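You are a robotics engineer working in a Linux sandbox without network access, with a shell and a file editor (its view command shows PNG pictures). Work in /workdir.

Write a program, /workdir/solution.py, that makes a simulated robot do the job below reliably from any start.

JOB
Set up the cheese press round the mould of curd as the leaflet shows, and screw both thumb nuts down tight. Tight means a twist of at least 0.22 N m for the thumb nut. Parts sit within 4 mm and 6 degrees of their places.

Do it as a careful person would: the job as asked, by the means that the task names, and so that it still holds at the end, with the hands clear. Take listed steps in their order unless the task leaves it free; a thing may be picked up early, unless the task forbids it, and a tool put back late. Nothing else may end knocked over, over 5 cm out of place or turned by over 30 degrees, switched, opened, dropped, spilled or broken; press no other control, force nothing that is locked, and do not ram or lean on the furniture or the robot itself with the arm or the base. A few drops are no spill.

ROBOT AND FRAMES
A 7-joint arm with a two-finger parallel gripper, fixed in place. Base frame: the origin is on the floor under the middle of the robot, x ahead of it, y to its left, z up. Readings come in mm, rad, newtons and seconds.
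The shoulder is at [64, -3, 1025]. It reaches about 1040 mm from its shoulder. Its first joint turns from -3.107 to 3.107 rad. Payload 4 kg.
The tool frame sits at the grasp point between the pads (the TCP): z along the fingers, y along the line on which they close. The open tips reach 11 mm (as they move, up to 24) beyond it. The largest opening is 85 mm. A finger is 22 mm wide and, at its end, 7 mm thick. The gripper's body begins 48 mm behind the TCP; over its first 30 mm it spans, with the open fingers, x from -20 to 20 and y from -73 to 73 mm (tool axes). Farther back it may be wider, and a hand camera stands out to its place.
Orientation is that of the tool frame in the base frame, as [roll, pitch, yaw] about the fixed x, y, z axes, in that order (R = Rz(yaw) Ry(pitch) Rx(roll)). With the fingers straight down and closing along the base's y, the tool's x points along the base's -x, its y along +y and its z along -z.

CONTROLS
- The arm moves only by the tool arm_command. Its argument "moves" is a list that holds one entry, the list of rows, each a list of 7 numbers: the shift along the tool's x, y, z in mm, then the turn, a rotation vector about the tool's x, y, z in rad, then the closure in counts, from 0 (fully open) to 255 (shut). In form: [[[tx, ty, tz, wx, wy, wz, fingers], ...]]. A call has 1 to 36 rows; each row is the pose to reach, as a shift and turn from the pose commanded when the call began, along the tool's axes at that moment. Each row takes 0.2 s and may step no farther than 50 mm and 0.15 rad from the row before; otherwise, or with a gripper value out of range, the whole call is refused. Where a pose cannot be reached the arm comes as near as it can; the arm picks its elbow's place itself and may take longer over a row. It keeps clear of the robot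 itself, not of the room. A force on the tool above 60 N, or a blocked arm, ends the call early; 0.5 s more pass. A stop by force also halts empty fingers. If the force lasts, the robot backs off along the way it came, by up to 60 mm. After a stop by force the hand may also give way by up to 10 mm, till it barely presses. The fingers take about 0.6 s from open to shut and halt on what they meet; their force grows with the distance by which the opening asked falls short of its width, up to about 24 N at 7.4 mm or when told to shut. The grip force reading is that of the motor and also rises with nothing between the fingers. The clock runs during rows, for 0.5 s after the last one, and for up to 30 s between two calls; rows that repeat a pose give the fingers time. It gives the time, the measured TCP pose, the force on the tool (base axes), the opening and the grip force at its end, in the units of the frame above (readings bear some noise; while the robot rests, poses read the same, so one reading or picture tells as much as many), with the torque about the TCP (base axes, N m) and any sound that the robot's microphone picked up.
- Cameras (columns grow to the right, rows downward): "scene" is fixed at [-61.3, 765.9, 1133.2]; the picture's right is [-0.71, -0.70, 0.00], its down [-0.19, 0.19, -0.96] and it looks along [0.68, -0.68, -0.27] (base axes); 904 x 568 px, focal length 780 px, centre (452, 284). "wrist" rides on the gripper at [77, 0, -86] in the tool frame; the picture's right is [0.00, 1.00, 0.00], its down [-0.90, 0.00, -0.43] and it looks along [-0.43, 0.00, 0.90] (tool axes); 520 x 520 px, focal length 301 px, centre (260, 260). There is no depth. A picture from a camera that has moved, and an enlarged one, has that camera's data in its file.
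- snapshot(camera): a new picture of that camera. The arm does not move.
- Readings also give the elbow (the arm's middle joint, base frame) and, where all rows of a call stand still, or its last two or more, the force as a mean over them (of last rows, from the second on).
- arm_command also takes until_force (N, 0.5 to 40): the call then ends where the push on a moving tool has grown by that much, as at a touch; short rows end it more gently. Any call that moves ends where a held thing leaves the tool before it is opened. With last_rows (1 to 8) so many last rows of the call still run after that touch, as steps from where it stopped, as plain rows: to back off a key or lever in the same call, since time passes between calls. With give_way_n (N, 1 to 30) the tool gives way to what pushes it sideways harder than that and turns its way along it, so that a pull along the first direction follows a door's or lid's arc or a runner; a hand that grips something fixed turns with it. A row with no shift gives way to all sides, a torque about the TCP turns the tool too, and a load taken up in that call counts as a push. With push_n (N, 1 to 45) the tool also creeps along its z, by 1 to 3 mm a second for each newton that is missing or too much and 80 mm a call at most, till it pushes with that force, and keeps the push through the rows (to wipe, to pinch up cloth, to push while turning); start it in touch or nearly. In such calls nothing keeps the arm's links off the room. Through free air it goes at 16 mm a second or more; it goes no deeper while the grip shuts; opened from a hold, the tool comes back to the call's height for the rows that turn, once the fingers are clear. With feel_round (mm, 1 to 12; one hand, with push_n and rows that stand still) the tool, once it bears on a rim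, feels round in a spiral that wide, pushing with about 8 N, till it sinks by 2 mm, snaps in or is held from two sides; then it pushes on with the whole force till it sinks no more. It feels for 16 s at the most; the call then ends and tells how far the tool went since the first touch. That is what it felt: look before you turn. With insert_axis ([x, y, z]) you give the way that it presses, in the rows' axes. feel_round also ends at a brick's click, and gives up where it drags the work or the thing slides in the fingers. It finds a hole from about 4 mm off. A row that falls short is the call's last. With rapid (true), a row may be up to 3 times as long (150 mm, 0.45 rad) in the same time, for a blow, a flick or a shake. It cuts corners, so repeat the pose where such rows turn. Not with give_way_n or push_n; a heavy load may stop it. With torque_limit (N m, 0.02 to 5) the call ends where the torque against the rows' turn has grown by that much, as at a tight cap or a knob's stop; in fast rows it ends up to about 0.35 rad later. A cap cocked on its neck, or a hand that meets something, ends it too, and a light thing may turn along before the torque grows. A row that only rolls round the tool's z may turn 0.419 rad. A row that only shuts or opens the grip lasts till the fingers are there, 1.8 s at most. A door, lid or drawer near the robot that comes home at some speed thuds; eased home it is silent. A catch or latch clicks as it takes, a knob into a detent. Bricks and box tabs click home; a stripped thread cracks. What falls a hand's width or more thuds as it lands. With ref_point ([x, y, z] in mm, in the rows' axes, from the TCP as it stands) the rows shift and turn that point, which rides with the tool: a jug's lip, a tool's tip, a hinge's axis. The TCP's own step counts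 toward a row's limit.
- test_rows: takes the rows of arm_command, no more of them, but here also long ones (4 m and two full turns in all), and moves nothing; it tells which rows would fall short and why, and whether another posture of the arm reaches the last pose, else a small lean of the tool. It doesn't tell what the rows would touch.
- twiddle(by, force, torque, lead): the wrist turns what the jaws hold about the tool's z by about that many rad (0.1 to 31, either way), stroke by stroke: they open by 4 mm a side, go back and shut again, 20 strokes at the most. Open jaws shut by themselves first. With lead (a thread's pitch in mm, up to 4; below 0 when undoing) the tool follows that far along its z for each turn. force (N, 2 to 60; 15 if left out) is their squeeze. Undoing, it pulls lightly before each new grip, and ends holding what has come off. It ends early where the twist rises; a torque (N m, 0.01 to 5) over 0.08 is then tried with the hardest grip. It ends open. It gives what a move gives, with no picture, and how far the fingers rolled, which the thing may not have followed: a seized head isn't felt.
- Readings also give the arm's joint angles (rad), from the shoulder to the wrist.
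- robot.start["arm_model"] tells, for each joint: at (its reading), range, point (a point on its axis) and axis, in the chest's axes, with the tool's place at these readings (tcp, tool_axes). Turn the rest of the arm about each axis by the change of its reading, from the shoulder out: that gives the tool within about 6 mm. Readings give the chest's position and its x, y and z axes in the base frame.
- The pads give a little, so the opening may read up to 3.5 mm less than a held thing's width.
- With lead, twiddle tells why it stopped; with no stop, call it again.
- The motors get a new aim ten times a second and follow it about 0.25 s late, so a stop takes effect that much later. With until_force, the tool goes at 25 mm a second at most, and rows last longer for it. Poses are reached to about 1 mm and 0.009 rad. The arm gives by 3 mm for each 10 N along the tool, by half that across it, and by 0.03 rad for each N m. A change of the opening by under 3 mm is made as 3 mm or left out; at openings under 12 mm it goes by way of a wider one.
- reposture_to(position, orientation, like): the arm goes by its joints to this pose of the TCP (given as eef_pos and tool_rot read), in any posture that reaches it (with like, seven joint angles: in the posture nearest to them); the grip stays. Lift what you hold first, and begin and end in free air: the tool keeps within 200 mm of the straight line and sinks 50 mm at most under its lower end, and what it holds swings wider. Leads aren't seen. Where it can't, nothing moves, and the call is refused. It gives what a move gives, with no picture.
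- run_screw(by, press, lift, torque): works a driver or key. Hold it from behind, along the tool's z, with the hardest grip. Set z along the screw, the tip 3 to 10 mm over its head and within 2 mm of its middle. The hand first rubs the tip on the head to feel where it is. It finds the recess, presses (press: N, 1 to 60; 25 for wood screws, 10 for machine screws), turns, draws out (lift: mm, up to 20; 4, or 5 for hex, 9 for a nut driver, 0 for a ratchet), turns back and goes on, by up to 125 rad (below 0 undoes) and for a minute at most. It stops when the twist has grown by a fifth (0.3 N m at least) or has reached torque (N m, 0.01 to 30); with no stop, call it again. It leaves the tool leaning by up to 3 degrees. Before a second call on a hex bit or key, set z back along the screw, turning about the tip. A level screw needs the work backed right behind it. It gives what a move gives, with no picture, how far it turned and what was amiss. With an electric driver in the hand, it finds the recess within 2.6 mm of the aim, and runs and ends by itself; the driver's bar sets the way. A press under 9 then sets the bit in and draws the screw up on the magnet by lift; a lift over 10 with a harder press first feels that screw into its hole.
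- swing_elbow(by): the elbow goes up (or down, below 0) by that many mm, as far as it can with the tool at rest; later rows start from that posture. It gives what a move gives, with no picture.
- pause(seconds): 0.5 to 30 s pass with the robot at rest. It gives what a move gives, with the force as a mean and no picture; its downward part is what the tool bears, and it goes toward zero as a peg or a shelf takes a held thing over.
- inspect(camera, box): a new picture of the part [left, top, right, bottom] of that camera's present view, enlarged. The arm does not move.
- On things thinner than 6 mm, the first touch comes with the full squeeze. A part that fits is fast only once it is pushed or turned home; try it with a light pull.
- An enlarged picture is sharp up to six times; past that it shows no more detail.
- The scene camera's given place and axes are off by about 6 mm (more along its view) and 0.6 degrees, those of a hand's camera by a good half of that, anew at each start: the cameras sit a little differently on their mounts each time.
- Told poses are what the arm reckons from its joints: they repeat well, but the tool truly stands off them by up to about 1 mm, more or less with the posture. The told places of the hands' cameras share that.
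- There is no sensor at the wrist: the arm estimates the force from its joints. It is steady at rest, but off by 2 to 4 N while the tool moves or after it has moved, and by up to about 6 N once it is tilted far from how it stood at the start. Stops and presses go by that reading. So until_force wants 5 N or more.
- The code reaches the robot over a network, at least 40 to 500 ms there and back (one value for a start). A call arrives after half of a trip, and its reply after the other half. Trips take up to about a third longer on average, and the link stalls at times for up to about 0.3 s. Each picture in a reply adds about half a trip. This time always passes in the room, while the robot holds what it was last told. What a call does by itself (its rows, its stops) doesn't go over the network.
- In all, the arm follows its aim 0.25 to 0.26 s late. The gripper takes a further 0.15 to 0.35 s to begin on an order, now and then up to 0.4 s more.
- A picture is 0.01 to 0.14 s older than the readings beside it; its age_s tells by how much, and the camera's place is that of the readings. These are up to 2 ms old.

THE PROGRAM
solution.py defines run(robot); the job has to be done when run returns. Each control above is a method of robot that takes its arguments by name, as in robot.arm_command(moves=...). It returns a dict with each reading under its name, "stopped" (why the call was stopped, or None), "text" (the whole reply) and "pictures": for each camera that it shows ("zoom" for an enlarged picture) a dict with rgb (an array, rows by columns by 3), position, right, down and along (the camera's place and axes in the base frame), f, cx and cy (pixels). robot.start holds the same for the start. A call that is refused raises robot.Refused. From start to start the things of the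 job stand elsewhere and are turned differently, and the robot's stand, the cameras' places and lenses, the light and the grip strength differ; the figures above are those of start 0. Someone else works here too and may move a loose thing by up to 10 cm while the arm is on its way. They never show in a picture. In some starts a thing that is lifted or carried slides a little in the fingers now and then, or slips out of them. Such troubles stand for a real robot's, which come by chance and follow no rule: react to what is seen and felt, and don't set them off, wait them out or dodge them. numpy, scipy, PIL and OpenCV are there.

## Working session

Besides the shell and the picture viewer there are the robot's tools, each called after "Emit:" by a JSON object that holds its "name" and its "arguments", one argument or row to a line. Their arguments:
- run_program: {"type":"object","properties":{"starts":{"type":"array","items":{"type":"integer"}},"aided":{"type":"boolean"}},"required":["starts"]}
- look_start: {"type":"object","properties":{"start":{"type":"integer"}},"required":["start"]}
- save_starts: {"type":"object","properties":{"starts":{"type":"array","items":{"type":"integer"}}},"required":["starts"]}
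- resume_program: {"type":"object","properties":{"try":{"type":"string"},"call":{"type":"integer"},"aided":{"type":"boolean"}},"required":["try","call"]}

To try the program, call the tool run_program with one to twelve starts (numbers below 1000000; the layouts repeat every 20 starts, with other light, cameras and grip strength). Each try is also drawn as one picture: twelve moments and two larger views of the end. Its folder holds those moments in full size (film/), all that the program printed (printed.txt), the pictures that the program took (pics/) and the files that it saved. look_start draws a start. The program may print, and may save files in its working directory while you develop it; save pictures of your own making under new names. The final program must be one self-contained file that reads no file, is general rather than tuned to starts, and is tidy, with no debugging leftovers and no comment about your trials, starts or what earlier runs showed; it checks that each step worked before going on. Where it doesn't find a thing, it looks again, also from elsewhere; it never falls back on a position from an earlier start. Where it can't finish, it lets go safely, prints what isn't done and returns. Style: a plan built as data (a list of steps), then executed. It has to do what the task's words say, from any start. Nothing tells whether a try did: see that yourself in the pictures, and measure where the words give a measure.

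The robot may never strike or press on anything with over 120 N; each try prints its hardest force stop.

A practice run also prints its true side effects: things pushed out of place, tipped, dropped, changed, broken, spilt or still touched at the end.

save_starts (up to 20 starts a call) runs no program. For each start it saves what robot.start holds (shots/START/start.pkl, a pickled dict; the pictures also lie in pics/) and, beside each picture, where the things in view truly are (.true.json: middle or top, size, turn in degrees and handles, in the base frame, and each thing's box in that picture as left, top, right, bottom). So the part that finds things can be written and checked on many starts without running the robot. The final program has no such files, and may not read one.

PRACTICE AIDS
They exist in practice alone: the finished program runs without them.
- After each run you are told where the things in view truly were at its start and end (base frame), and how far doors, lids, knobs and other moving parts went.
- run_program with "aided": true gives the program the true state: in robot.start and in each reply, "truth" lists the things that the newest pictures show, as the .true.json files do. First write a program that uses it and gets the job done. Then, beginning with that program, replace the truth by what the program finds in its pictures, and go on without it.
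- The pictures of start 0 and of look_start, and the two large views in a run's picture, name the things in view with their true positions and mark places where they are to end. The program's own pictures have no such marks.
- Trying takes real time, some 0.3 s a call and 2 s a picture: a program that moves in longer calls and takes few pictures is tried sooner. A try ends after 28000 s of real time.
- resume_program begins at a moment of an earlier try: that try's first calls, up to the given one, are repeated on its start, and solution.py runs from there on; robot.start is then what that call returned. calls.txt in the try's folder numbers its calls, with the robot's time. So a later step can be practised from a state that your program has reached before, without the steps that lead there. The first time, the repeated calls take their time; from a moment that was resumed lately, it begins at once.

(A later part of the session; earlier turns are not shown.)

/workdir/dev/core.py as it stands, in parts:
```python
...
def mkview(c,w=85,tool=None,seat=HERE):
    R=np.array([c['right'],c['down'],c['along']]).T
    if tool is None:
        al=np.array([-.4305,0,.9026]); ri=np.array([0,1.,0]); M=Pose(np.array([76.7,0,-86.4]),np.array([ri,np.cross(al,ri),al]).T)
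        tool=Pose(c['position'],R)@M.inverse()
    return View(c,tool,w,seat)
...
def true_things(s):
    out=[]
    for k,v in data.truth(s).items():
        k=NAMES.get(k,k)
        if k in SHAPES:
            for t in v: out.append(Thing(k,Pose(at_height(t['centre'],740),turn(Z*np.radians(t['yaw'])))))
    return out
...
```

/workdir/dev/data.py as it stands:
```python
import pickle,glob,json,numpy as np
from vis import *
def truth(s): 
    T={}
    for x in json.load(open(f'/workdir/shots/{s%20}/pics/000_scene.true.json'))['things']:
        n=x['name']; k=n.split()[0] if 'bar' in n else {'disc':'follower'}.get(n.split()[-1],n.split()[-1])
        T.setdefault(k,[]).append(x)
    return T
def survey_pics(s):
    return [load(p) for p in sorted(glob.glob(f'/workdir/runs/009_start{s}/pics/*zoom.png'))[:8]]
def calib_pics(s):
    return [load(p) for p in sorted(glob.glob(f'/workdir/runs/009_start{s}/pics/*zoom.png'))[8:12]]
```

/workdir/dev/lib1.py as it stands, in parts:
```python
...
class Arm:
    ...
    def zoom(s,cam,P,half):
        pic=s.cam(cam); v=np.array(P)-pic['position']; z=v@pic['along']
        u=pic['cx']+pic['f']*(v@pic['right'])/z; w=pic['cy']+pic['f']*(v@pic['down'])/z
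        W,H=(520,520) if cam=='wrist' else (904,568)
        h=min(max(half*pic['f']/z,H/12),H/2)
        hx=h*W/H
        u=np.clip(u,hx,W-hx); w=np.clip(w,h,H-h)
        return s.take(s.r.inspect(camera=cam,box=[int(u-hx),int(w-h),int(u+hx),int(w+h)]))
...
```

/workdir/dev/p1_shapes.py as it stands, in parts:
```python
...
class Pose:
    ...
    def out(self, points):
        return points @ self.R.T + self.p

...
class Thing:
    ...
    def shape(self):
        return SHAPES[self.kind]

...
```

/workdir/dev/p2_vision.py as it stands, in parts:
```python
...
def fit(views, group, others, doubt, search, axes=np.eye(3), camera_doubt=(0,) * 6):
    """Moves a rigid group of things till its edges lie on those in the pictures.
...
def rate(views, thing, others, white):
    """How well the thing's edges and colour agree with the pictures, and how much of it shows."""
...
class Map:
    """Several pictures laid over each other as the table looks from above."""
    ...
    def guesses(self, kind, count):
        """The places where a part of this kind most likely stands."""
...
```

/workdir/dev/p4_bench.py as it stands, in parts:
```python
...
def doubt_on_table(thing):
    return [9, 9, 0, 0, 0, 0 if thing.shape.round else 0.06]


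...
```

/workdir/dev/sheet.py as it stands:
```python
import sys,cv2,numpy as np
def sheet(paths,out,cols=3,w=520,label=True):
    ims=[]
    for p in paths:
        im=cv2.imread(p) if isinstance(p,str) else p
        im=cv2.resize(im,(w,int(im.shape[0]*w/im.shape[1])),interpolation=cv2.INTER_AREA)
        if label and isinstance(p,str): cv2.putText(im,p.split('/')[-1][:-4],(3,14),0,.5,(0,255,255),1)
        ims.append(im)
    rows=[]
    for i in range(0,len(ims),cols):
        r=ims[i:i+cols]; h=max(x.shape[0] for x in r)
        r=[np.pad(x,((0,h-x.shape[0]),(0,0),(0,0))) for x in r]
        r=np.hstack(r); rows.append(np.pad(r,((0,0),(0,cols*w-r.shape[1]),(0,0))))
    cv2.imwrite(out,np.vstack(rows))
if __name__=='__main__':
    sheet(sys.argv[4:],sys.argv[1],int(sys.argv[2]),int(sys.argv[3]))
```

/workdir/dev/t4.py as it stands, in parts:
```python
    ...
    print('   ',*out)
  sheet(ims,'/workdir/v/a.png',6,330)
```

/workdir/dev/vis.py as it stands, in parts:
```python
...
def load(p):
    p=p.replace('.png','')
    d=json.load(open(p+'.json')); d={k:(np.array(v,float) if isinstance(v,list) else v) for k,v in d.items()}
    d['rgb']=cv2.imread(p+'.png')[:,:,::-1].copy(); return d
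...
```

Emit:
{"name": "run_program", "arguments": {
  "starts": [0,4,7,10,11,13,14,15,16,17,18,19]
}}

```text
start 0: the program ran to its end; ended at 46 s after 32 calls; force stops 0; side effects: none; picture: runs/010_start0/film.png
truly, at the start (base frame, mm): cheese press base middle [619.0, 179.0, 848.0], turned -90.0 degrees; gauge post middle [573.0, -189.0, 782.0], turned -105.0 degrees; whey pan middle [656.0, 408.0, 749.0], turned 170.0 degrees; cheese mould middle [485.0, 371.0, 776.0], turned 168.0 degrees; follower disc middle [653.0, -59.0, 753.0], turned 46.0 degrees; pusher block middle [495.0, -157.0, 760.0], turned 106.0 degrees; dark press bar middle [438.0, 156.0, 749.0], turned -96.0 degrees; pale top bar middle [507.0, 129.0, 748.0], turned -90.0 degrees; brass spring seat middle [437.0, -72.0, 745.0], turned 82.0 degrees; coil spring middle [725.0, 26.0, 758.0], turned 30.0 degrees; brass spring seat middle [558.0, -101.0, 745.0], turned -103.0 degrees; coil spring middle [487.0, -73.0, 758.0], turned 9.0 degrees; thumb nut middle [721.0, -165.0, 750.0], turned -151.0 degrees; thumb nut middle [502.0, -242.0, 750.0], turned -138.0 degrees
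truly, at the end (base frame, mm): cheese press base middle [619.0, 179.0, 848.0], turned -90.0 degrees; gauge post middle [573.0, -189.0, 782.0], turned -105.0 degrees; whey pan middle [656.0, 408.0, 749.0], turned 170.0 degrees; cheese mould middle [485.0, 371.0, 776.0], turned 168.0 degrees; follower disc middle [653.0, -59.0, 753.0], turned 46.0 degrees; pusher block middle [495.0, -157.0, 760.0], turned 106.0 degrees; dark press bar middle [438.0, 156.0, 749.0], turned -96.0 degrees; pale top bar middle [507.0, 129.0, 748.0], turned -90.0 degrees; brass spring seat middle [437.0, -72.0, 745.0], turned 82.0 degrees; coil spring middle [725.0, 26.0, 758.0], turned 30.0 degrees; brass spring seat middle [558.0, -101.0, 745.0], turned -103.0 degrees; coil spring middle [487.0, -73.0, 758.0], turned 9.0 degrees; thumb nut middle [721.0, -165.0, 750.0], turned -151.0 degrees; thumb nut middle [502.0, -242.0, 750.0], turned -138.0 degrees; leaflet middle [917.0, 208.0, 873.0], turned -80.0 degrees
truly, parts that move: green mailer tuck flap turns from 90 (shut) to 0 (open) degrees: -0 at the start, -0 to -0 on the way, -0 at the end; green mailer right lid wing turns from 90 (shut) to 0 (open) degrees: 0 at the start, 0 to 0 on the way, 0 at the end
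13 203 45.5 154.9772310256958

start 4: the program ran to its end; ended at 47 s after 32 calls; force stops 0; side effects: none; picture: runs/010_start4/film.png
truly, at the start (base frame, mm): cheese press base middle [687.0, 240.0, 848.0], turned -81.0 degrees; gauge post middle [582.0, -74.0, 782.0], turned -125.0 degrees; whey pan middle [717.0, 492.0, 749.0], turned -111.0 degrees; cheese mould middle [530.0, 491.0, 776.0], turned 33.0 degrees; follower disc middle [741.0, 34.0, 753.0], turned -146.0 degrees; pusher block middle [499.0, -127.0, 760.0], turned 31.0 degrees; dark press bar middle [488.0, 278.0, 749.0], turned -96.0 degrees; pale top bar middle [554.0, 242.0, 748.0], turned -91.0 degrees; brass spring seat middle [607.0, 6.0, 745.0], turned -84.0 degrees; coil spring middle [745.0, -100.0, 758.0], turned 73.0 degrees; brass spring seat middle [604.0, -180.0, 745.0], turned -117.0 degrees; coil spring middle [518.0, 112.0, 758.0], turned 91.0 degrees; thumb nut middle [502.0, -55.0, 750.0], turned -112.0 degrees; thumb nut middle [543.0, 29.0, 750.0], turned 94.0 degrees
truly, at the end (base frame, mm): cheese press base middle [687.0, 240.0, 848.0], turned -81.0 degrees; gauge post middle [582.0, -74.0, 782.0], turned -125.0 degrees; whey pan middle [717.0, 492.0, 749.0], turned -111.0 degrees; cheese mould middle [530.0, 491.0, 776.0], turned 33.0 degrees; follower disc middle [741.0, 34.0, 753.0], turned -146.0 degrees; pusher block middle [499.0, -127.0, 760.0], turned 31.0 degrees; dark press bar middle [488.0, 278.0, 749.0], turned -96.0 degrees; pale top bar middle [554.0, 242.0, 748.0], turned -91.0 degrees; brass spring seat middle [607.0, 6.0, 745.0], turned -84.0 degrees; coil spring middle [745.0, -100.0, 758.0], turned 73.0 degrees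; brass spring seat middle [604.0, -180.0, 745.0], turned -117.0 degrees; coil spring middle [518.0, 112.0, 758.0], turned 91.0 degrees; thumb nut middle [502.0, -55.0, 750.0], turned -112.0 degrees; thumb nut middle [543.0, 29.0, 750.0], turned 94.0 degrees; leaflet middle [967.0, 264.0, 873.0], turned -83.0 degrees
truly, parts that move: green mailer tuck flap turns from 90 (shut) to 0 (open) degrees: -0 at the start, -0 to -0 on the way, -0 at the end; green mailer right lid wing turns from 90 (shut) to 0 (open) degrees: 0 at the start, 0 to 0 on the way, 0 at the end
13 102 46.7 149.9348361492157

start 7: the program ran to its end; ended at 66 s after 32 calls; force stops 0; side effects: none; picture: runs/010_start7/film.png
truly, at the start (base frame, mm): cheese press base middle [663.0, 281.0, 848.0], turned -93.0 degrees; gauge post middle [696.0, 54.0, 782.0], turned -63.0 degrees; whey pan middle [703.0, 514.0, 749.0], turned -25.0 degrees; cheese mould middle [482.0, 443.0, 776.0], turned -7.0 degrees; follower disc middle [738.0, -34.0, 753.0], turned -64.0 degrees; pusher block middle [526.0, -67.0, 760.0], turned -126.0 degrees; dark press bar middle [419.0, 222.0, 749.0], turned -92.0 degrees; pale top bar middle [507.0, 189.0, 748.0], turned -92.0 degrees; brass spring seat middle [645.0, -144.0, 745.0], turned -66.0 degrees; coil spring middle [633.0, 20.0, 758.0], turned 9.0 degrees; brass spring seat middle [776.0, 159.0, 745.0], turned -7.0 degrees; coil spring middle [698.0, 121.0, 758.0], turned 48.0 degrees; thumb nut middle [581.0, 107.0, 750.0], turned 60.0 degrees; thumb nut middle [448.0, 27.0, 750.0], turned 140.0 degrees
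truly, at the end (base frame, mm): cheese press base middle [663.0, 281.0, 848.0], turned -93.0 degrees; gauge post middle [696.0, 54.0, 782.0], turned -63.0 degrees; whey pan middle [703.0, 514.0, 749.0], turned -25.0 degrees; cheese mould middle [482.0, 443.0, 776.0], turned -7.0 degrees; follower disc middle [738.0, -34.0, 753.0], turned -64.0 degrees; pusher block middle [526.0, -67.0, 760.0], turned -126.0 degrees; dark press bar middle [419.0, 222.0, 749.0], turned -92.0 degrees; pale top bar middle [507.0, 189.0, 748.0], turned -92.0 degrees; brass spring seat middle [645.0, -144.0, 745.0], turned -66.0 degrees; coil spring middle [633.0, 20.0, 758.0], turned 9.0 degrees; brass spring seat middle [776.0, 159.0, 745.0], turned -7.0 degrees; coil spring middle [698.0, 121.0, 758.0], turned 48.0 degrees; thumb nut middle [581.0, 107.0, 750.0], turned 60.0 degrees; thumb nut middle [448.0, 27.0, 750.0], turned 140.0 degrees; leaflet middle [924.0, 266.0, 873.0], turned -92.0 degrees
truly, parts that move: green mailer tuck flap turns from 90 (shut) to 0 (open) degrees: -0 at the start, -0 to -0 on the way, -0 at the end; green mailer right lid wing turns from 90 (shut) to 0 (open) degrees: 0 at the start, 0 to 0 on the way, 0 at the end
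13 161 65.2 166.5934498310089

start 10: the program ran to its end; ended at 49 s after 32 calls; force stops 0; side effects: none; picture: runs/010_start10/film.png
truly, at the start (base frame, mm): cheese press base middle [590.0, 100.0, 848.0], turned -90.0 degrees; gauge post middle [610.0, -227.0, 782.0], turned -97.0 degrees; whey pan middle [656.0, 363.0, 749.0], turned -64.0 degrees; cheese mould middle [463.0, 345.0, 776.0], turned 70.0 degrees; follower disc middle [686.0, -98.0, 753.0], turned -156.0 degrees; pusher block middle [404.0, -247.0, 760.0], turned -147.0 degrees; dark press bar middle [389.0, 148.0, 749.0], turned -87.0 degrees; pale top bar middle [447.0, 164.0, 748.0], turned -90.0 degrees; brass spring seat middle [532.0, -322.0, 745.0], turned -33.0 degrees; coil spring middle [714.0, 6.0, 758.0], turned -99.0 degrees; brass spring seat middle [424.0, -100.0, 745.0], turned -2.0 degrees; coil spring middle [555.0, -37.0, 758.0], turned 93.0 degrees; thumb nut middle [474.0, -193.0, 750.0], turned -170.0 degrees; thumb nut middle [704.0, -221.0, 750.0], turned -127.0 degrees
truly, at the end (base frame, mm): cheese press base middle [590.0, 100.0, 848.0], turned -90.0 degrees; gauge post middle [610.0, -227.0, 782.0], turned -97.0 degrees; whey pan middle [656.0, 363.0, 749.0], turned -64.0 degrees; cheese mould middle [463.0, 345.0, 776.0], turned 70.0 degrees; follower disc middle [686.0, -98.0, 753.0], turned -156.0 degrees; pusher block middle [404.0, -247.0, 760.0], turned -147.0 degrees; dark press bar middle [389.0, 148.0, 749.0], turned -87.0 degrees; pale top bar middle [447.0, 164.0, 748.0], turned -90.0 degrees; brass spring seat middle [532.0, -322.0, 745.0], turned -33.0 degrees; coil spring middle [714.0, 6.0, 758.0], turned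 -99.0 degrees; brass spring seat middle [424.0, -100.0, 745.0], turned -2.0 degrees; coil spring middle [555.0, -37.0, 758.0], turned 93.0 degrees; thumb nut middle [474.0, -193.0, 750.0], turned -170.0 degrees; thumb nut middle [704.0, -221.0, 750.0], turned -127.0 degrees; leaflet middle [873.0, 130.0, 873.0], turned -88.0 degrees
truly, parts that move: green mailer right lid wing turns from 90 (shut) to 0 (open) degrees: 0 at the start, 0 to 0 on the way, 0 at the end
13 102 49.2 149.3272726535797

start 11: the program ran to its end; ended at 49 s after 32 calls; force stops 0; side effects: none; picture: runs/010_start11/film.png
truly, at the start (base frame, mm): cheese press base middle [642.0, 148.0, 848.0], turned -103.0 degrees; gauge post middle [578.0, -166.0, 782.0], turned -116.0 degrees; whey pan middle [775.0, 396.0, 749.0], turned -163.0 degrees; cheese mould middle [499.0, 400.0, 776.0], turned -150.0 degrees; follower disc middle [697.0, -55.0, 753.0], turned 171.0 degrees; pusher block middle [696.0, -155.0, 760.0], turned -160.0 degrees; dark press bar middle [432.0, 138.0, 749.0], turned 88.0 degrees; pale top bar middle [494.0, 154.0, 748.0], turned -94.0 degrees; brass spring seat middle [619.0, -30.0, 745.0], turned 79.0 degrees; coil spring middle [456.0, -20.0, 758.0], turned -103.0 degrees; brass spring seat middle [490.0, -160.0, 745.0], turned 162.0 degrees; coil spring middle [612.0, -110.0, 758.0], turned 45.0 degrees; thumb nut middle [522.0, -66.0, 750.0], turned 134.0 degrees; thumb nut middle [685.0, -258.0, 750.0], turned 108.0 degrees
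truly, at the end (base frame, mm): cheese press base middle [642.0, 148.0, 848.0], turned -103.0 degrees; gauge post middle [578.0, -166.0, 782.0], turned -116.0 degrees; whey pan middle [775.0, 396.0, 749.0], turned -163.0 degrees; cheese mould middle [499.0, 400.0, 776.0], turned -150.0 degrees; follower disc middle [697.0, -55.0, 753.0], turned 171.0 degrees; pusher block middle [696.0, -155.0, 760.0], turned -160.0 degrees; dark press bar middle [432.0, 138.0, 749.0], turned 88.0 degrees; pale top bar middle [494.0, 154.0, 748.0], turned -94.0 degrees; brass spring seat middle [619.0, -30.0, 745.0], turned 79.0 degrees; coil spring middle [456.0, -20.0, 758.0], turned -103.0 degrees; brass spring seat middle [490.0, -160.0, 745.0], turned 162.0 degrees; coil spring middle [612.0, -110.0, 758.0], turned 45.0 degrees; thumb nut middle [522.0, -66.0, 750.0], turned 134.0 degrees; thumb nut middle [685.0, -258.0, 750.0], turned 108.0 degrees; leaflet middle [910.0, 64.0, 873.0], turned -90.0 degrees
truly, parts that move: green mailer tuck flap turns from 90 (shut) to 0 (open) degrees: -0 at the start, -0 to -0 on the way, -0 at the end; green mailer right lid wing turns from 90 (shut) to 0 (open) degrees: 0 at the start, 0 to 0 on the way, 0 at the end
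13 182 48.2 155.50430512428284

start 13: the program ran to its end; ended at 48 s after 32 calls; force stops 0; side effects: none; picture: runs/010_start13/film.png
truly, at the start (base frame, mm): cheese press base middle [591.0, 245.0, 848.0], turned -79.0 degrees; gauge post middle [552.0, -85.0, 782.0], turned -105.0 degrees; whey pan middle [599.0, 536.0, 749.0], turned 157.0 degrees; cheese mould middle [426.0, 530.0, 776.0], turned -136.0 degrees; follower disc middle [502.0, 48.0, 753.0], turned 14.0 degrees; pusher block middle [705.0, 22.0, 760.0], turned 170.0 degrees; dark press bar middle [503.0, 414.0, 749.0], turned 179.0 degrees; pale top bar middle [415.0, 255.0, 748.0], turned -63.0 degrees; brass spring seat middle [597.0, 9.0, 745.0], turned 12.0 degrees; coil spring middle [642.0, 70.0, 758.0], turned -131.0 degrees; brass spring seat middle [650.0, -108.0, 745.0], turned 120.0 degrees; coil spring middle [432.0, -83.0, 758.0], turned -55.0 degrees; thumb nut middle [490.0, -42.0, 750.0], turned 70.0 degrees; thumb nut middle [401.0, 80.0, 750.0], turned 46.0 degrees
truly, at the end (base frame, mm): cheese press base middle [591.0, 245.0, 848.0], turned -79.0 degrees; gauge post middle [552.0, -85.0, 782.0], turned -105.0 degrees; whey pan middle [599.0, 536.0, 749.0], turned 157.0 degrees; cheese mould middle [426.0, 530.0, 776.0], turned -136.0 degrees; follower disc middle [502.0, 48.0, 753.0], turned 14.0 degrees; pusher block middle [705.0, 22.0, 760.0], turned 170.0 degrees; dark press bar middle [503.0, 414.0, 749.0], turned 179.0 degrees; pale top bar middle [415.0, 255.0, 748.0], turned -63.0 degrees; brass spring seat middle [597.0, 9.0, 745.0], turned 12.0 degrees; coil spring middle [642.0, 70.0, 758.0], turned -131.0 degrees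; brass spring seat middle [650.0, -108.0, 745.0], turned 120.0 degrees; coil spring middle [432.0, -83.0, 758.0], turned -55.0 degrees; thumb nut middle [490.0, -42.0, 750.0], turned 70.0 degrees; thumb nut middle [401.0, 80.0, 750.0], turned 46.0 degrees; leaflet middle [860.0, 324.0, 873.0], turned -98.0 degrees
truly, parts that move: green mailer tuck flap turns from 90 (shut) to 0 (open) degrees: -0 at the start, -0 to -0 on the way, -0 at the end; green mailer right lid wing turns from 90 (shut) to 0 (open) degrees: 0 at the start, 0 to 0 on the way, 0 at the end; green mailer right back ear turns from 90 (shut) to 0 (open) degrees: 0 at the start, 0 to 0 on the way, 0 at the end
12 347 48.2 156.1779682636261

start 14: the program ran to its end; ended at 46 s after 32 calls; force stops 0; side effects: none; picture: runs/010_start14/film.png
truly, at the start (base frame, mm): cheese press base middle [723.0, 190.0, 848.0], turned -89.0 degrees; gauge post middle [628.0, 22.0, 782.0], turned -87.0 degrees; whey pan middle [721.0, 448.0, 749.0], turned 76.0 degrees; cheese mould middle [571.0, 376.0, 776.0], turned -104.0 degrees; follower disc middle [767.0, -24.0, 753.0], turned -78.0 degrees; pusher block middle [729.0, -169.0, 760.0], turned -123.0 degrees; dark press bar middle [463.0, 360.0, 749.0], turned -84.0 degrees; pale top bar middle [572.0, 164.0, 748.0], turned -90.0 degrees; brass spring seat middle [671.0, -149.0, 745.0], turned 87.0 degrees; coil spring middle [679.0, 12.0, 758.0], turned 74.0 degrees; brass spring seat middle [515.0, 212.0, 745.0], turned -76.0 degrees; coil spring middle [566.0, -4.0, 758.0], turned 85.0 degrees; thumb nut middle [577.0, -74.0, 750.0], turned -83.0 degrees; thumb nut middle [487.0, -34.0, 750.0], turned 149.0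 degrees
truly, at the end (base frame, mm): cheese press base middle [723.0, 190.0, 848.0], turned -89.0 degrees; gauge post middle [628.0, 22.0, 782.0], turned -87.0 degrees; whey pan middle [721.0, 448.0, 749.0], turned 76.0 degrees; cheese mould middle [571.0, 376.0, 776.0], turned -104.0 degrees; follower disc middle [767.0, -24.0, 753.0], turned -78.0 degrees; pusher block middle [729.0, -169.0, 760.0], turned -123.0 degrees; dark press bar middle [463.0, 360.0, 749.0], turned -84.0 degrees; pale top bar middle [572.0, 164.0, 748.0], turned -90.0 degrees; brass spring seat middle [671.0, -149.0, 745.0], turned 87.0 degrees; coil spring middle [679.0, 12.0, 758.0], turned 74.0 degrees; brass spring seat middle [515.0, 212.0, 745.0], turned -76.0 degrees; coil spring middle [566.0, -4.0, 758.0], turned 85.0 degrees; thumb nut middle [577.0, -74.0, 750.0], turned -83.0 degrees; thumb nut middle [487.0, -34.0, 750.0], turned 149.0 degrees; leaflet middle [954.0, 181.0, 873.0], turned -96.0 degrees
truly, parts that move: green mailer tuck flap turns from 90 (shut) to 0 (open) degrees: -0 at the start, -0 to -0 on the way, -0 at the end; green mailer right lid wing turns from 90 (shut) to 0 (open) degrees: 0 at the start, 0 to 0 on the way, 0 at the end
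13 107 45.9 154.83265256881714

start 15: the program ran to its end; ended at 47 s after 32 calls; force stops 0; side effects: none; picture: runs/010_start15/film.png
truly, at the start (base frame, mm): cheese press base middle [609.0, 291.0, 848.0], turned -87.0 degrees; gauge post middle [482.0, 1.0, 782.0], turned -97.0 degrees; whey pan middle [636.0, 511.0, 749.0], turned -101.0 degrees; cheese mould middle [440.0, 546.0, 776.0], turned 158.0 degrees; follower disc middle [630.0, 82.0, 753.0], turned -39.0 degrees; pusher block middle [804.0, 27.0, 760.0], turned -74.0 degrees; dark press bar middle [399.0, 308.0, 749.0], turned -92.0 degrees; pale top bar middle [470.0, 341.0, 748.0], turned -96.0 degrees; brass spring seat middle [335.0, 374.0, 745.0], turned -58.0 degrees; coil spring middle [476.0, 176.0, 758.0], turned 57.0 degrees; brass spring seat middle [569.0, -74.0, 745.0], turned 127.0 degrees; coil spring middle [420.0, 51.0, 758.0], turned -73.0 degrees; thumb nut middle [501.0, 127.0, 750.0], turned -174.0 degrees; thumb nut middle [399.0, -78.0, 750.0], turned 10.0 degrees
truly, at the end (base frame, mm): cheese press base middle [609.0, 291.0, 848.0], turned -87.0 degrees; gauge post middle [482.0, 1.0, 782.0], turned -97.0 degrees; whey pan middle [636.0, 511.0, 749.0], turned -101.0 degrees; cheese mould middle [440.0, 546.0, 776.0], turned 158.0 degrees; follower disc middle [630.0, 82.0, 753.0], turned -39.0 degrees; pusher block middle [804.0, 27.0, 760.0], turned -74.0 degrees; dark press bar middle [399.0, 308.0, 749.0], turned -92.0 degrees; pale top bar middle [470.0, 341.0, 748.0], turned -96.0 degrees; brass spring seat middle [335.0, 374.0, 745.0], turned -58.0 degrees; coil spring middle [476.0, 176.0, 758.0], turned 57.0 degrees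; brass spring seat middle [569.0, -74.0, 745.0], turned 127.0 degrees; coil spring middle [420.0, 51.0, 758.0], turned -73.0 degrees; thumb nut middle [501.0, 127.0, 750.0], turned -174.0 degrees; thumb nut middle [399.0, -78.0, 750.0], turned 10.0 degrees; leaflet middle [852.0, 310.0, 873.0], turned -81.0 degrees
truly, parts that move: green mailer right lid wing turns from 90 (shut) to 0 (open) degrees: 0 at the start, 0 to 0 on the way, 0 at the end; green mailer lid turns from 90 (shut) to 0 (open) degrees: -0 at the start, -0 to -0 on the way, -0 at the end; green mailer tuck flap turns from 90 (shut) to 0 (open) degrees: -0 at the start, -0 to -0 on the way, -0 at the end; green mailer right back ear turns from 90 (shut) to 0 (open) degrees: 0 at the start, 0 to 0 on the way, 0 at the end
11 158 46.8 151.4379951953888

start 16: the program ran to its end; ended at 57 s after 32 calls; force stops 0; side effects: none; picture: runs/010_start16/film.png
truly, at the start (base frame, mm): cheese press base middle [590.0, 200.0, 848.0], turned -90.0 degrees; gauge post middle [575.0, -114.0, 782.0], turned -66.0 degrees; whey pan middle [609.0, 429.0, 749.0], turned 33.0 degrees; cheese mould middle [426.0, 488.0, 776.0], turned -92.0 degrees; follower disc middle [678.0, -27.0, 753.0], turned -84.0 degrees; pusher block middle [765.0, -118.0, 760.0], turned 150.0 degrees; dark press bar middle [378.0, 206.0, 749.0], turned -92.0 degrees; pale top bar middle [450.0, 298.0, 748.0], turned -95.0 degrees; brass spring seat middle [570.0, 41.0, 745.0], turned 104.0 degrees; coil spring middle [452.0, 136.0, 758.0], turned -104.0 degrees; brass spring seat middle [474.0, 17.0, 745.0], turned 2.0 degrees; coil spring middle [434.0, -122.0, 758.0], turned 85.0 degrees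; thumb nut middle [403.0, 25.0, 750.0], turned 122.0 degrees; thumb nut middle [422.0, -192.0, 750.0], turned -164.0 degrees; leaflet middle [426.0, -515.0, 873.0], turned 90.0 degrees; green mailer right lid wing middle [654.0, -393.0, 741.0], turned to 0.0 degrees (shut 90.0, open 0.0)
truly, at the end (base frame, mm): cheese press base middle [590.0, 200.0, 848.0], turned -90.0 degrees; gauge post middle [575.0, -114.0, 782.0], turned -66.0 degrees; whey pan middle [609.0, 429.0, 749.0], turned 33.0 degrees; cheese mould middle [426.0, 488.0, 776.0], turned -92.0 degrees; follower disc middle [678.0, -27.0, 753.0], turned -84.0 degrees; pusher block middle [765.0, -118.0, 760.0], turned 150.0 degrees; dark press bar middle [378.0, 206.0, 749.0], turned -92.0 degrees; pale top bar middle [450.0, 298.0, 748.0], turned -95.0 degrees; brass spring seat middle [570.0, 41.0, 745.0], turned 104.0 degrees; coil spring middle [452.0, 136.0, 758.0], turned -104.0 degrees; brass spring seat middle [474.0, 17.0, 745.0], turned 2.0 degrees; coil spring middle [434.0, -122.0, 758.0], turned 85.0 degrees; thumb nut middle [403.0, 25.0, 750.0], turned 122.0 degrees; thumb nut middle [422.0, -192.0, 750.0], turned -164.0 degrees; leaflet middle [864.0, 276.0, 873.0], turned -90.0 degrees
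truly, parts that move: green mailer right lid wing turns from 90 (shut) to 0 (open) degrees: 0 at the start, 0 to 0 on the way, 0 at the end; green mailer tuck flap turns from 90 (shut) to 0 (open) degrees: -0 at the start, -0 to -0 on the way, -0 at the end; green mailer right back ear turns from 90 (shut) to 0 (open) degrees: 0 at the start, 0 to 0 on the way, 0 at the end
13 68 56.4 154.84105706214905

start 17: the program ran to its end; ended at 58 s after 32 calls; force stops 0; side effects: none; picture: runs/010_start17/film.png
truly, at the start (base frame, mm): cheese press base middle [703.0, 93.0, 848.0], turned -87.0 degrees; gauge post middle [581.0, -233.0, 782.0], turned -89.0 degrees; whey pan middle [811.0, 342.0, 749.0], turned -21.0 degrees; cheese mould middle [546.0, 348.0, 776.0], turned 68.0 degrees; follower disc middle [761.0, -87.0, 753.0], turned -97.0 degrees; pusher block middle [629.0, -103.0, 760.0], turned -140.0 degrees; dark press bar middle [490.0, 105.0, 749.0], turned -98.0 degrees; pale top bar middle [575.0, 77.0, 748.0], turned -85.0 degrees; brass spring seat middle [690.0, 307.0, 745.0], turned 42.0 degrees; coil spring middle [812.0, -255.0, 758.0], turned -156.0 degrees; brass spring seat middle [490.0, -275.0, 745.0], turned 163.0 degrees; coil spring middle [689.0, -296.0, 758.0], turned 71.0 degrees; thumb nut middle [559.0, -70.0, 750.0], turned -167.0 degrees; thumb nut middle [488.0, -96.0, 750.0], turned -111.0 degrees
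truly, at the end (base frame, mm): cheese press base middle [703.0, 93.0, 848.0], turned -87.0 degrees; gauge post middle [581.0, -233.0, 782.0], turned -89.0 degrees; whey pan middle [811.0, 342.0, 749.0], turned -21.0 degrees; cheese mould middle [546.0, 348.0, 776.0], turned 68.0 degrees; follower disc middle [761.0, -87.0, 753.0], turned -97.0 degrees; pusher block middle [629.0, -103.0, 760.0], turned -140.0 degrees; dark press bar middle [490.0, 105.0, 749.0], turned -98.0 degrees; pale top bar middle [575.0, 77.0, 748.0], turned -85.0 degrees; brass spring seat middle [690.0, 307.0, 745.0], turned 42.0 degrees; coil spring middle [812.0, -255.0, 758.0], turned -156.0 degrees; brass spring seat middle [490.0, -275.0, 745.0], turned 163.0 degrees; coil spring middle [689.0, -296.0, 758.0], turned 71.0 degrees; thumb nut middle [559.0, -70.0, 750.0], turned -167.0 degrees; thumb nut middle [488.0, -96.0, 750.0], turned -111.0 degrees; leaflet middle [949.0, 31.0, 873.0], turned -87.0 degrees
truly, parts that move: green mailer right lid wing turns from 90 (shut) to 0 (open) degrees: 0 at the start, 0 to 0 on the way, 0 at the end
13 181 57.3 165.05140209197998

start 18: the program ran to its end; ended at 59 s after 32 calls; force stops 0; side effects: none; picture: runs/010_start18/film.png
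truly, at the start (base frame, mm): cheese press base middle [597.0, 286.0, 848.0], turned -91.0 degrees; gauge post middle [661.0, 86.0, 782.0], turned -86.0 degrees; whey pan middle [620.0, 509.0, 749.0], turned -109.0 degrees; cheese mould middle [413.0, 484.0, 776.0], turned -135.0 degrees; follower disc middle [406.0, -34.0, 753.0], turned -17.0 degrees; pusher block middle [699.0, -6.0, 760.0], turned 38.0 degrees; dark press bar middle [386.0, 263.0, 749.0], turned -90.0 degrees; pale top bar middle [465.0, 282.0, 748.0], turned -98.0 degrees; brass spring seat middle [545.0, 119.0, 745.0], turned -13.0 degrees; coil spring middle [518.0, -36.0, 758.0], turned 157.0 degrees; brass spring seat middle [559.0, -102.0, 745.0], turned -77.0 degrees; coil spring middle [619.0, -38.0, 758.0], turned -145.0 degrees; thumb nut middle [602.0, 87.0, 750.0], turned -67.0 degrees; thumb nut middle [497.0, 53.0, 750.0], turned -33.0 degrees
truly, at the end (base frame, mm): cheese press base middle [597.0, 286.0, 848.0], turned -91.0 degrees; gauge post middle [661.0, 86.0, 782.0], turned -86.0 degrees; whey pan middle [620.0, 509.0, 749.0], turned -109.0 degrees; cheese mould middle [413.0, 484.0, 776.0], turned -135.0 degrees; follower disc middle [406.0, -34.0, 753.0], turned -17.0 degrees; pusher block middle [699.0, -6.0, 760.0], turned 38.0 degrees; dark press bar middle [386.0, 263.0, 749.0], turned -90.0 degrees; pale top bar middle [465.0, 282.0, 748.0], turned -98.0 degrees; brass spring seat middle [545.0, 119.0, 745.0], turned -13.0 degrees; coil spring middle [518.0, -36.0, 758.0], turned 157.0 degrees; brass spring seat middle [559.0, -102.0, 745.0], turned -77.0 degrees; coil spring middle [619.0, -38.0, 758.0], turned -145.0 degrees; thumb nut middle [602.0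, 87.0, 750.0], turned -67.0 degrees; thumb nut middle [497.0, 53.0, 750.0], turned -33.0 degrees; leaflet middle [864.0, 375.0, 873.0], turned -89.0 degrees
truly, parts that move: green mailer tuck flap turns from 90 (shut) to 0 (open) degrees: -0 at the start, -0 to -0 on the way, -0 at the end; green mailer right inner wall turns from 90 (shut) to 0 (open) degrees: 0 at the start, 0 to 0 on the way, 0 at the end; green mailer right lid wing turns from 90 (shut) to 0 (open) degrees: 0 at the start, 0 to 0 on the way, 0 at the end; green mailer right back ear turns from 90 (shut) to 0 (open) degrees: 0 at the start, 0 to 0 on the way, 0 at the end
12 55 58.1 160.2033874988556

start 19: the program ran to its end; ended at 48 s after 32 calls; force stops 0; side effects: none; picture: runs/010_start19/film.png
truly, at the start (base frame, mm): cheese press base middle [674.0, 75.0, 848.0], turned -90.0 degrees; gauge post middle [550.0, -129.0, 782.0], turned -121.0 degrees; whey pan middle [682.0, 289.0, 749.0], turned 147.0 degrees; cheese mould middle [497.0, 332.0, 776.0], turned -178.0 degrees; follower disc middle [762.0, -101.0, 753.0], turned -93.0 degrees; pusher block middle [842.0, -196.0, 760.0], turned 173.0 degrees; dark press bar middle [478.0, 120.0, 749.0], turned -87.0 degrees; pale top bar middle [542.0, 105.0, 748.0], turned -94.0 degrees; brass spring seat middle [761.0, -192.0, 745.0], turned -136.0 degrees; coil spring middle [586.0, -260.0, 758.0], turned 53.0 degrees; brass spring seat middle [610.0, -156.0, 745.0], turned 121.0 degrees; coil spring middle [753.0, -241.0, 758.0], turned 108.0 degrees; thumb nut middle [542.0, -203.0, 750.0], turned 78.0 degrees; thumb nut middle [697.0, -317.0, 750.0], turned 94.0 degrees
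truly, at the end (base frame, mm): cheese press base middle [674.0, 75.0, 848.0], turned -90.0 degrees; gauge post middle [550.0, -129.0, 782.0], turned -121.0 degrees; whey pan middle [682.0, 289.0, 749.0], turned 147.0 degrees; cheese mould middle [497.0, 332.0, 776.0], turned -178.0 degrees; follower disc middle [762.0, -101.0, 753.0], turned -93.0 degrees; pusher block middle [842.0, -196.0, 760.0], turned 173.0 degrees; dark press bar middle [478.0, 120.0, 749.0], turned -87.0 degrees; pale top bar middle [542.0, 105.0, 748.0], turned -94.0 degrees; brass spring seat middle [761.0, -192.0, 745.0], turned -136.0 degrees; coil spring middle [586.0, -260.0, 758.0], turned 53.0 degrees; brass spring seat middle [610.0, -156.0, 745.0], turned 121.0 degrees; coil spring middle [753.0, -241.0, 758.0], turned 108.0 degrees; thumb nut middle [542.0, -203.0, 750.0], turned 78.0 degrees; thumb nut middle [697.0, -317.0, 750.0], turned 94.0 degrees; leaflet middle [937.0, 112.0, 873.0], turned -91.0 degrees
truly, parts that move: green mailer right lid wing turns from 90 (shut) to 0 (open) degrees: 0 at the start, 0 to 0 on the way, 0 at the end
13 79 47.7 151.24635076522827
```

```bash
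cd /workdir/dev; cat > t5.py <<'EOF'
from core import *
import sys
ims=[]
for s in (0,4,7,10,11,13,14,15,16,17,18,19):
    L=pickle.load(open(f'/workdir/runs/010_start{s}/log.pkl','rb')); T=true_things(s)
    miss=[(t.kind,t.pose.p[:2]) for t in T if not any(k==t.kind and np.linalg.norm(p-t.pose.p)<6 for k,p,R in L['things'])]
    extra=[(k,p[:2]) for k,p,R in L['things'] if k!='rod' and not any(k==t.kind and np.linalg.norm(p-t.pose.p)<6 for t in T)]
    print(s,'miss',miss,'extra',extra,L['seat'][0])
    im=np.full((420,640,3),255,np.uint8); f=lambda p:(int((680-p[1])/2.1),int((1120-p[0])/2.1))
    for t in T:
        for p in t.pose.out(t.shape.hull): cv2.circle(im,f(p),1,(180,180,180),-1)
    for p in L['clutter']:
        c=cv2.applyColorMap(np.uint8([[np.clip((p[2]-740)/280*255,0,255)]]),cv2.COLORMAP_JET)[0,0]; cv2.circle(im,f(p),3,c.tolist(),-1)
    cv2.putText(im,str(s),(3,20),0,.7,(0,0,0),2); cv2.rectangle(im,(0,0),(639,419),(0,0,0)); ims.append(im)
sheet(ims,'/workdir/v/a.png',3,560)
EOF
python3 t5.py; cd ..;  python3 dev/sheet.py v/b.png 5 380 $(ls runs/010_start15/pics/*zoom.png)
```

```text
0 miss [] extra [] [ 1.55  0.58 -2.69]
4 miss [] extra [] [ 0.7  -1.28 -7.51]
7 miss [] extra [] [-0.02  2.65 -0.17]
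10 miss [] extra [] [ 0.87 -2.97 -7.21]
11 miss [] extra [] [ 1.49 -2.61  1.03]
13 miss [('mould', array([426., 530.]))] extra [] [-3.87 -0.16 -2.39]
14 miss [] extra [] [-0.89 -0.44 -0.39]
15 miss [('pan', array([636., 511.])), ('mould', array([440., 546.])), ('seat', array([335., 374.]))] extra [('pan', array([633.96, 520.63]))] [-0.49  1.35  7.22]
16 miss [] extra [] [ 0.23 -0.52  2.14]
17 miss [] extra [] [-3.55  4.86  1.86]
18 miss [('pan', array([620., 509.])), ('mould', array([413., 484.]))] extra [('pan', array([622.41, 519.74]))] [-2.98 -0.19 -0.83]
19 miss [] extra [] [-0.24  1.14 -2.57]
```

View /workdir/v/a.png

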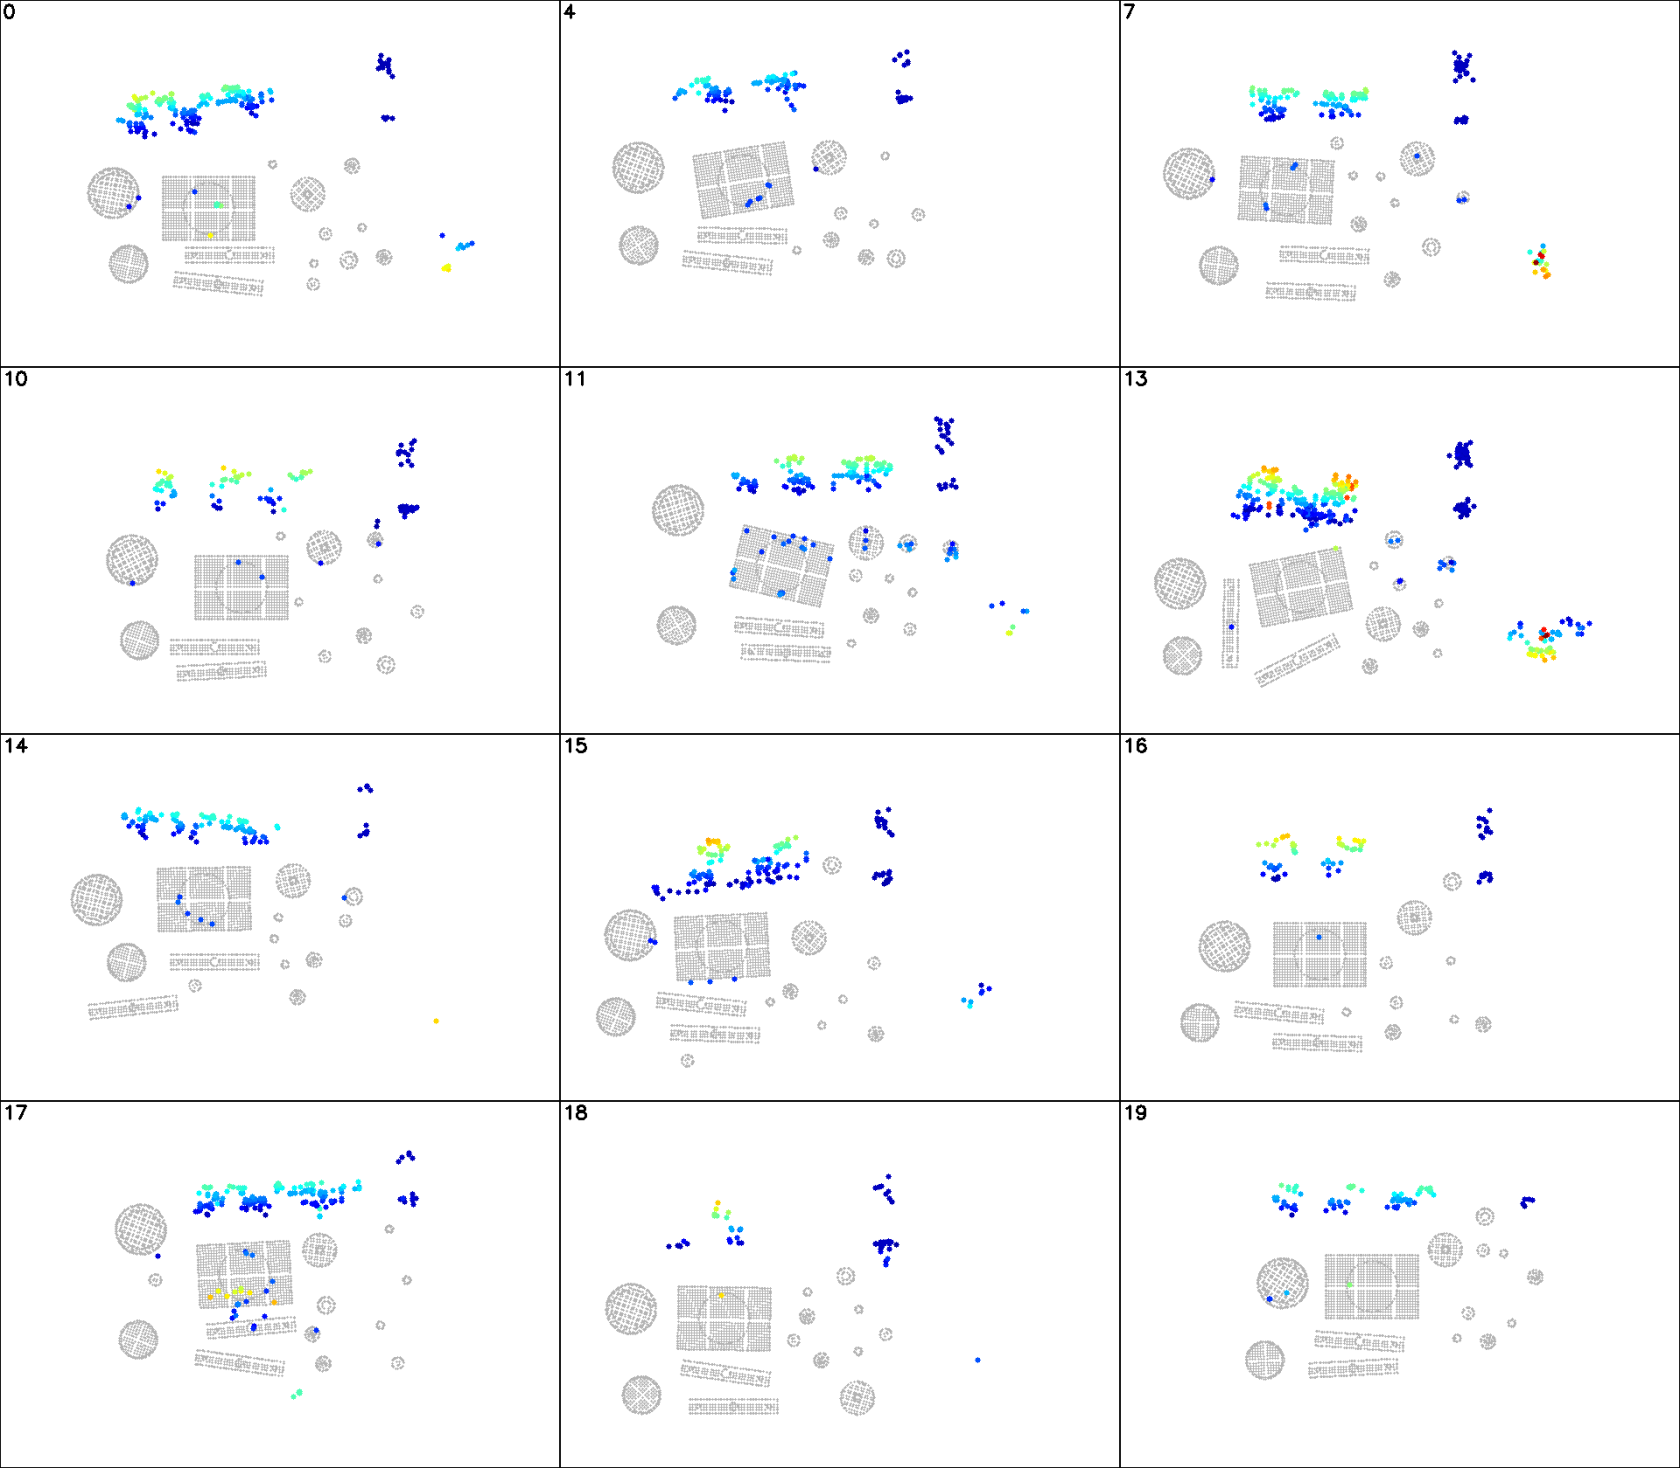

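View /workdir/v/b.png

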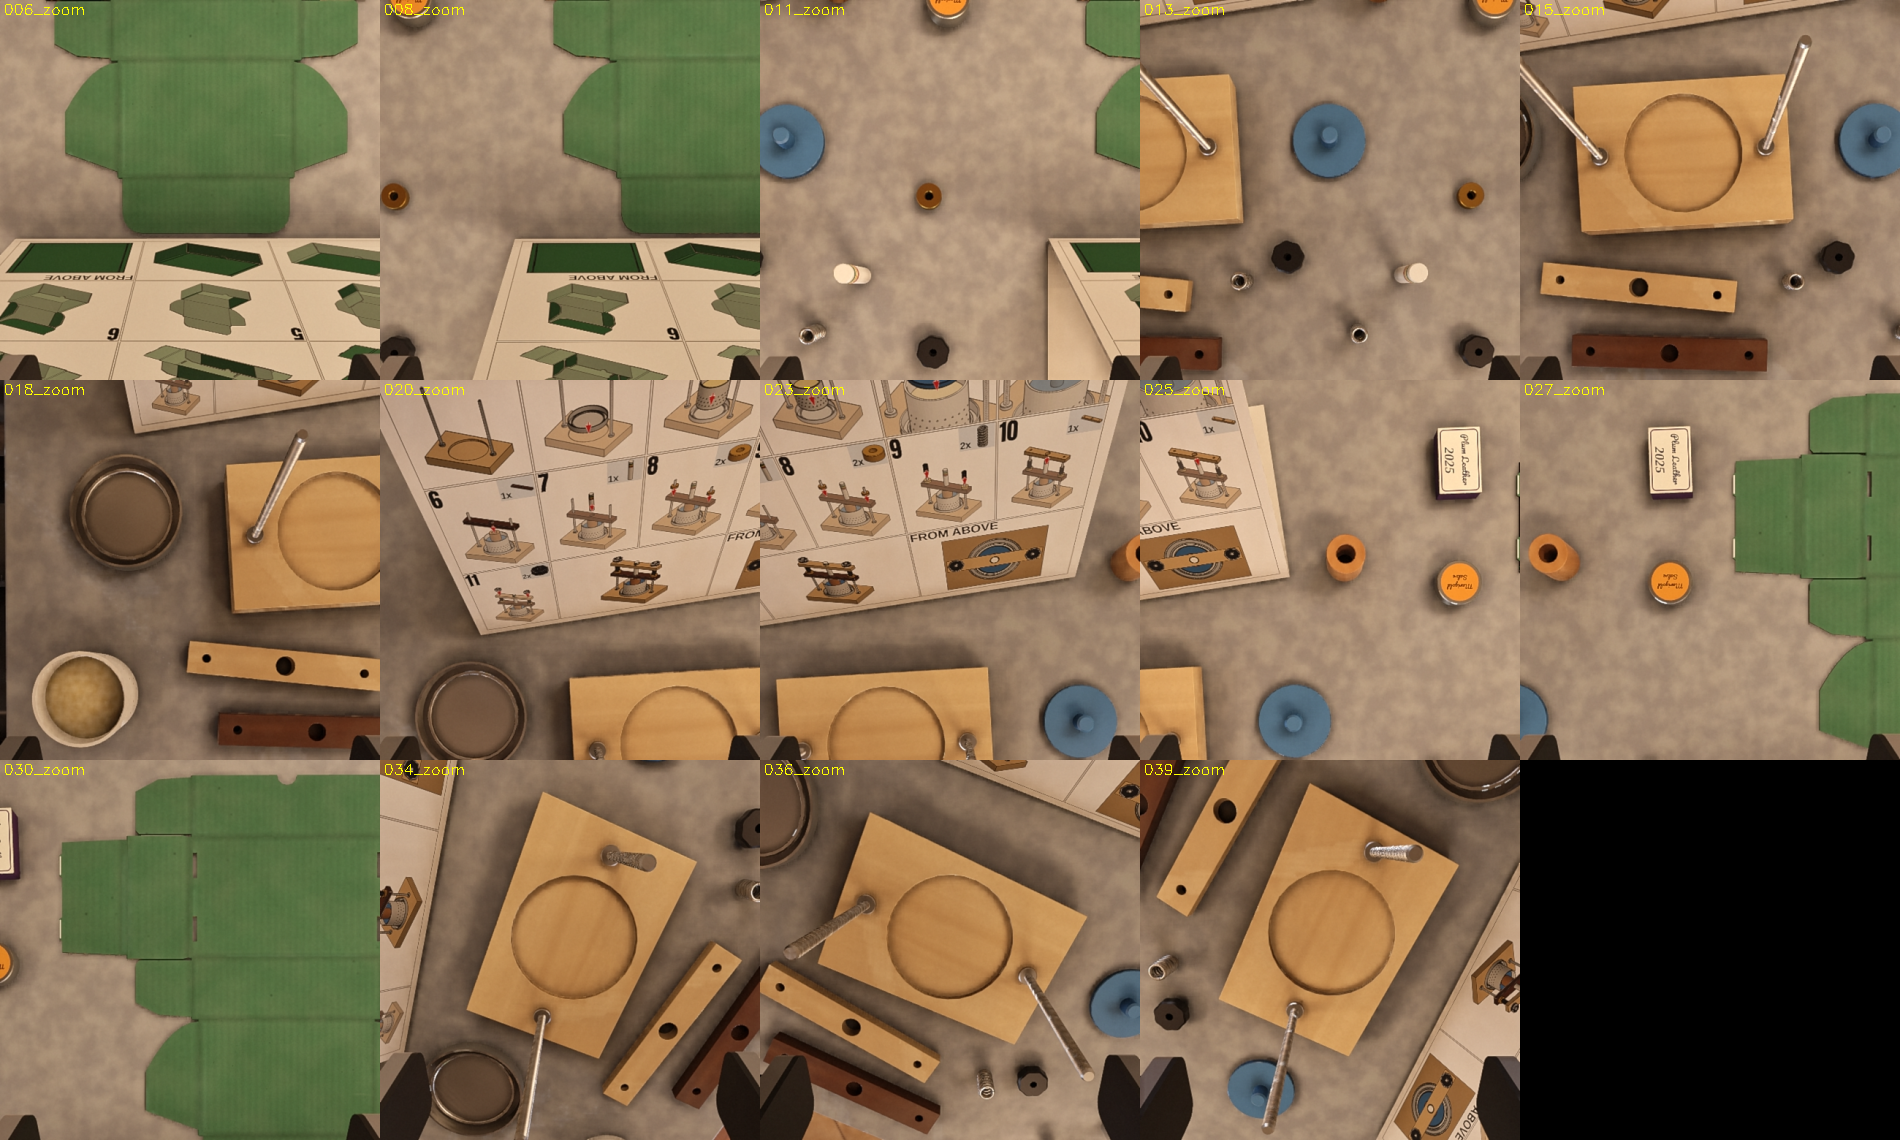

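```bash
cd /workdir/dev; cat > t6.py <<'EOF'
from core import *
import sys
def views(s,run='010'):
    L=pickle.load(open(f'/workdir/runs/{run}_start{s}/log.pkl','rb')); seat=Pose(*L['seat'])
    return L,[mkview(vis.load(p),seat=seat) for p in sorted(glob.glob(f'/workdir/runs/{run}_start{s}/pics/*zoom.png'))[:11]]
if __name__=='__main__':
  for s in (13,15,18):
    L,V=views(s); M=Map(V,L['white']); T=true_things(s)
    for kind in ('mould','pan'):
        t=[t for t in T if t.kind==kind][0]; print(s,kind,t.pose.p,rate(V,t,[],L['white']))
        for g in M.guesses(kind,12):
            p=g.pose.p.copy(); fit(V,[g],[],doubt_on_table(g),4); print('   ',p[:2],g.pose.p[:2],np.array(rate(V,g,[],L['white']))) if np.linalg.norm(p-t.pose.p)<30 else print('.',end='')
EOF
python3 t6.py
```

```text
13 mould [426. 530. 740.] Rating(edges=np.float64(0.6609305831366319), colour=np.float64(0.495345727721257), seen=np.float64(0.45263157894736844))
.    [432.5 523.5] [430.68 523.06] [0.64 0.16 0.46]
..........13 pan [599. 536. 740.] Rating(edges=np.float64(0.5998181815761368), colour=np.float64(0.610127705646806), seen=np.float64(0.8501742160278746))
    [602.  538.5] [601.11 538.56] [0.7  0.63 0.82]
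...........15 mould [440. 546. 740.] Rating(edges=np.float64(0.6615618538527706), colour=np.float64(0.42574697382309856), seen=np.float64(0.45964912280701753))
....    [443. 537.] [442.01 537.68] [0.63 0.13 0.46]
    [437. 549.] [439.13 547.22] [0.78 0.51 0.46]
......15 pan [636. 511. 740.] Rating(edges=np.float64(0.629510930887904), colour=np.float64(0.7234133171312737), seen=np.float64(1.132404181184669))
    [633.5 520.5] [633.76 520.68] [0.61 0.71 1.05]
...........18 mould [413. 484. 740.] Rating(edges=np.float64(0.763439805676778), colour=np.float64(0.5640659706265319), seen=np.float64(0.519298245614035))
............18 pan [620. 509. 740.] Rating(edges=np.float64(0.6853445129047588), colour=np.float64(0.6304554658777574), seen=np.float64(1.048780487804878))
    [621.5 517.5] [622.32 519.92] [0.6  0.61 0.99]
...........
```

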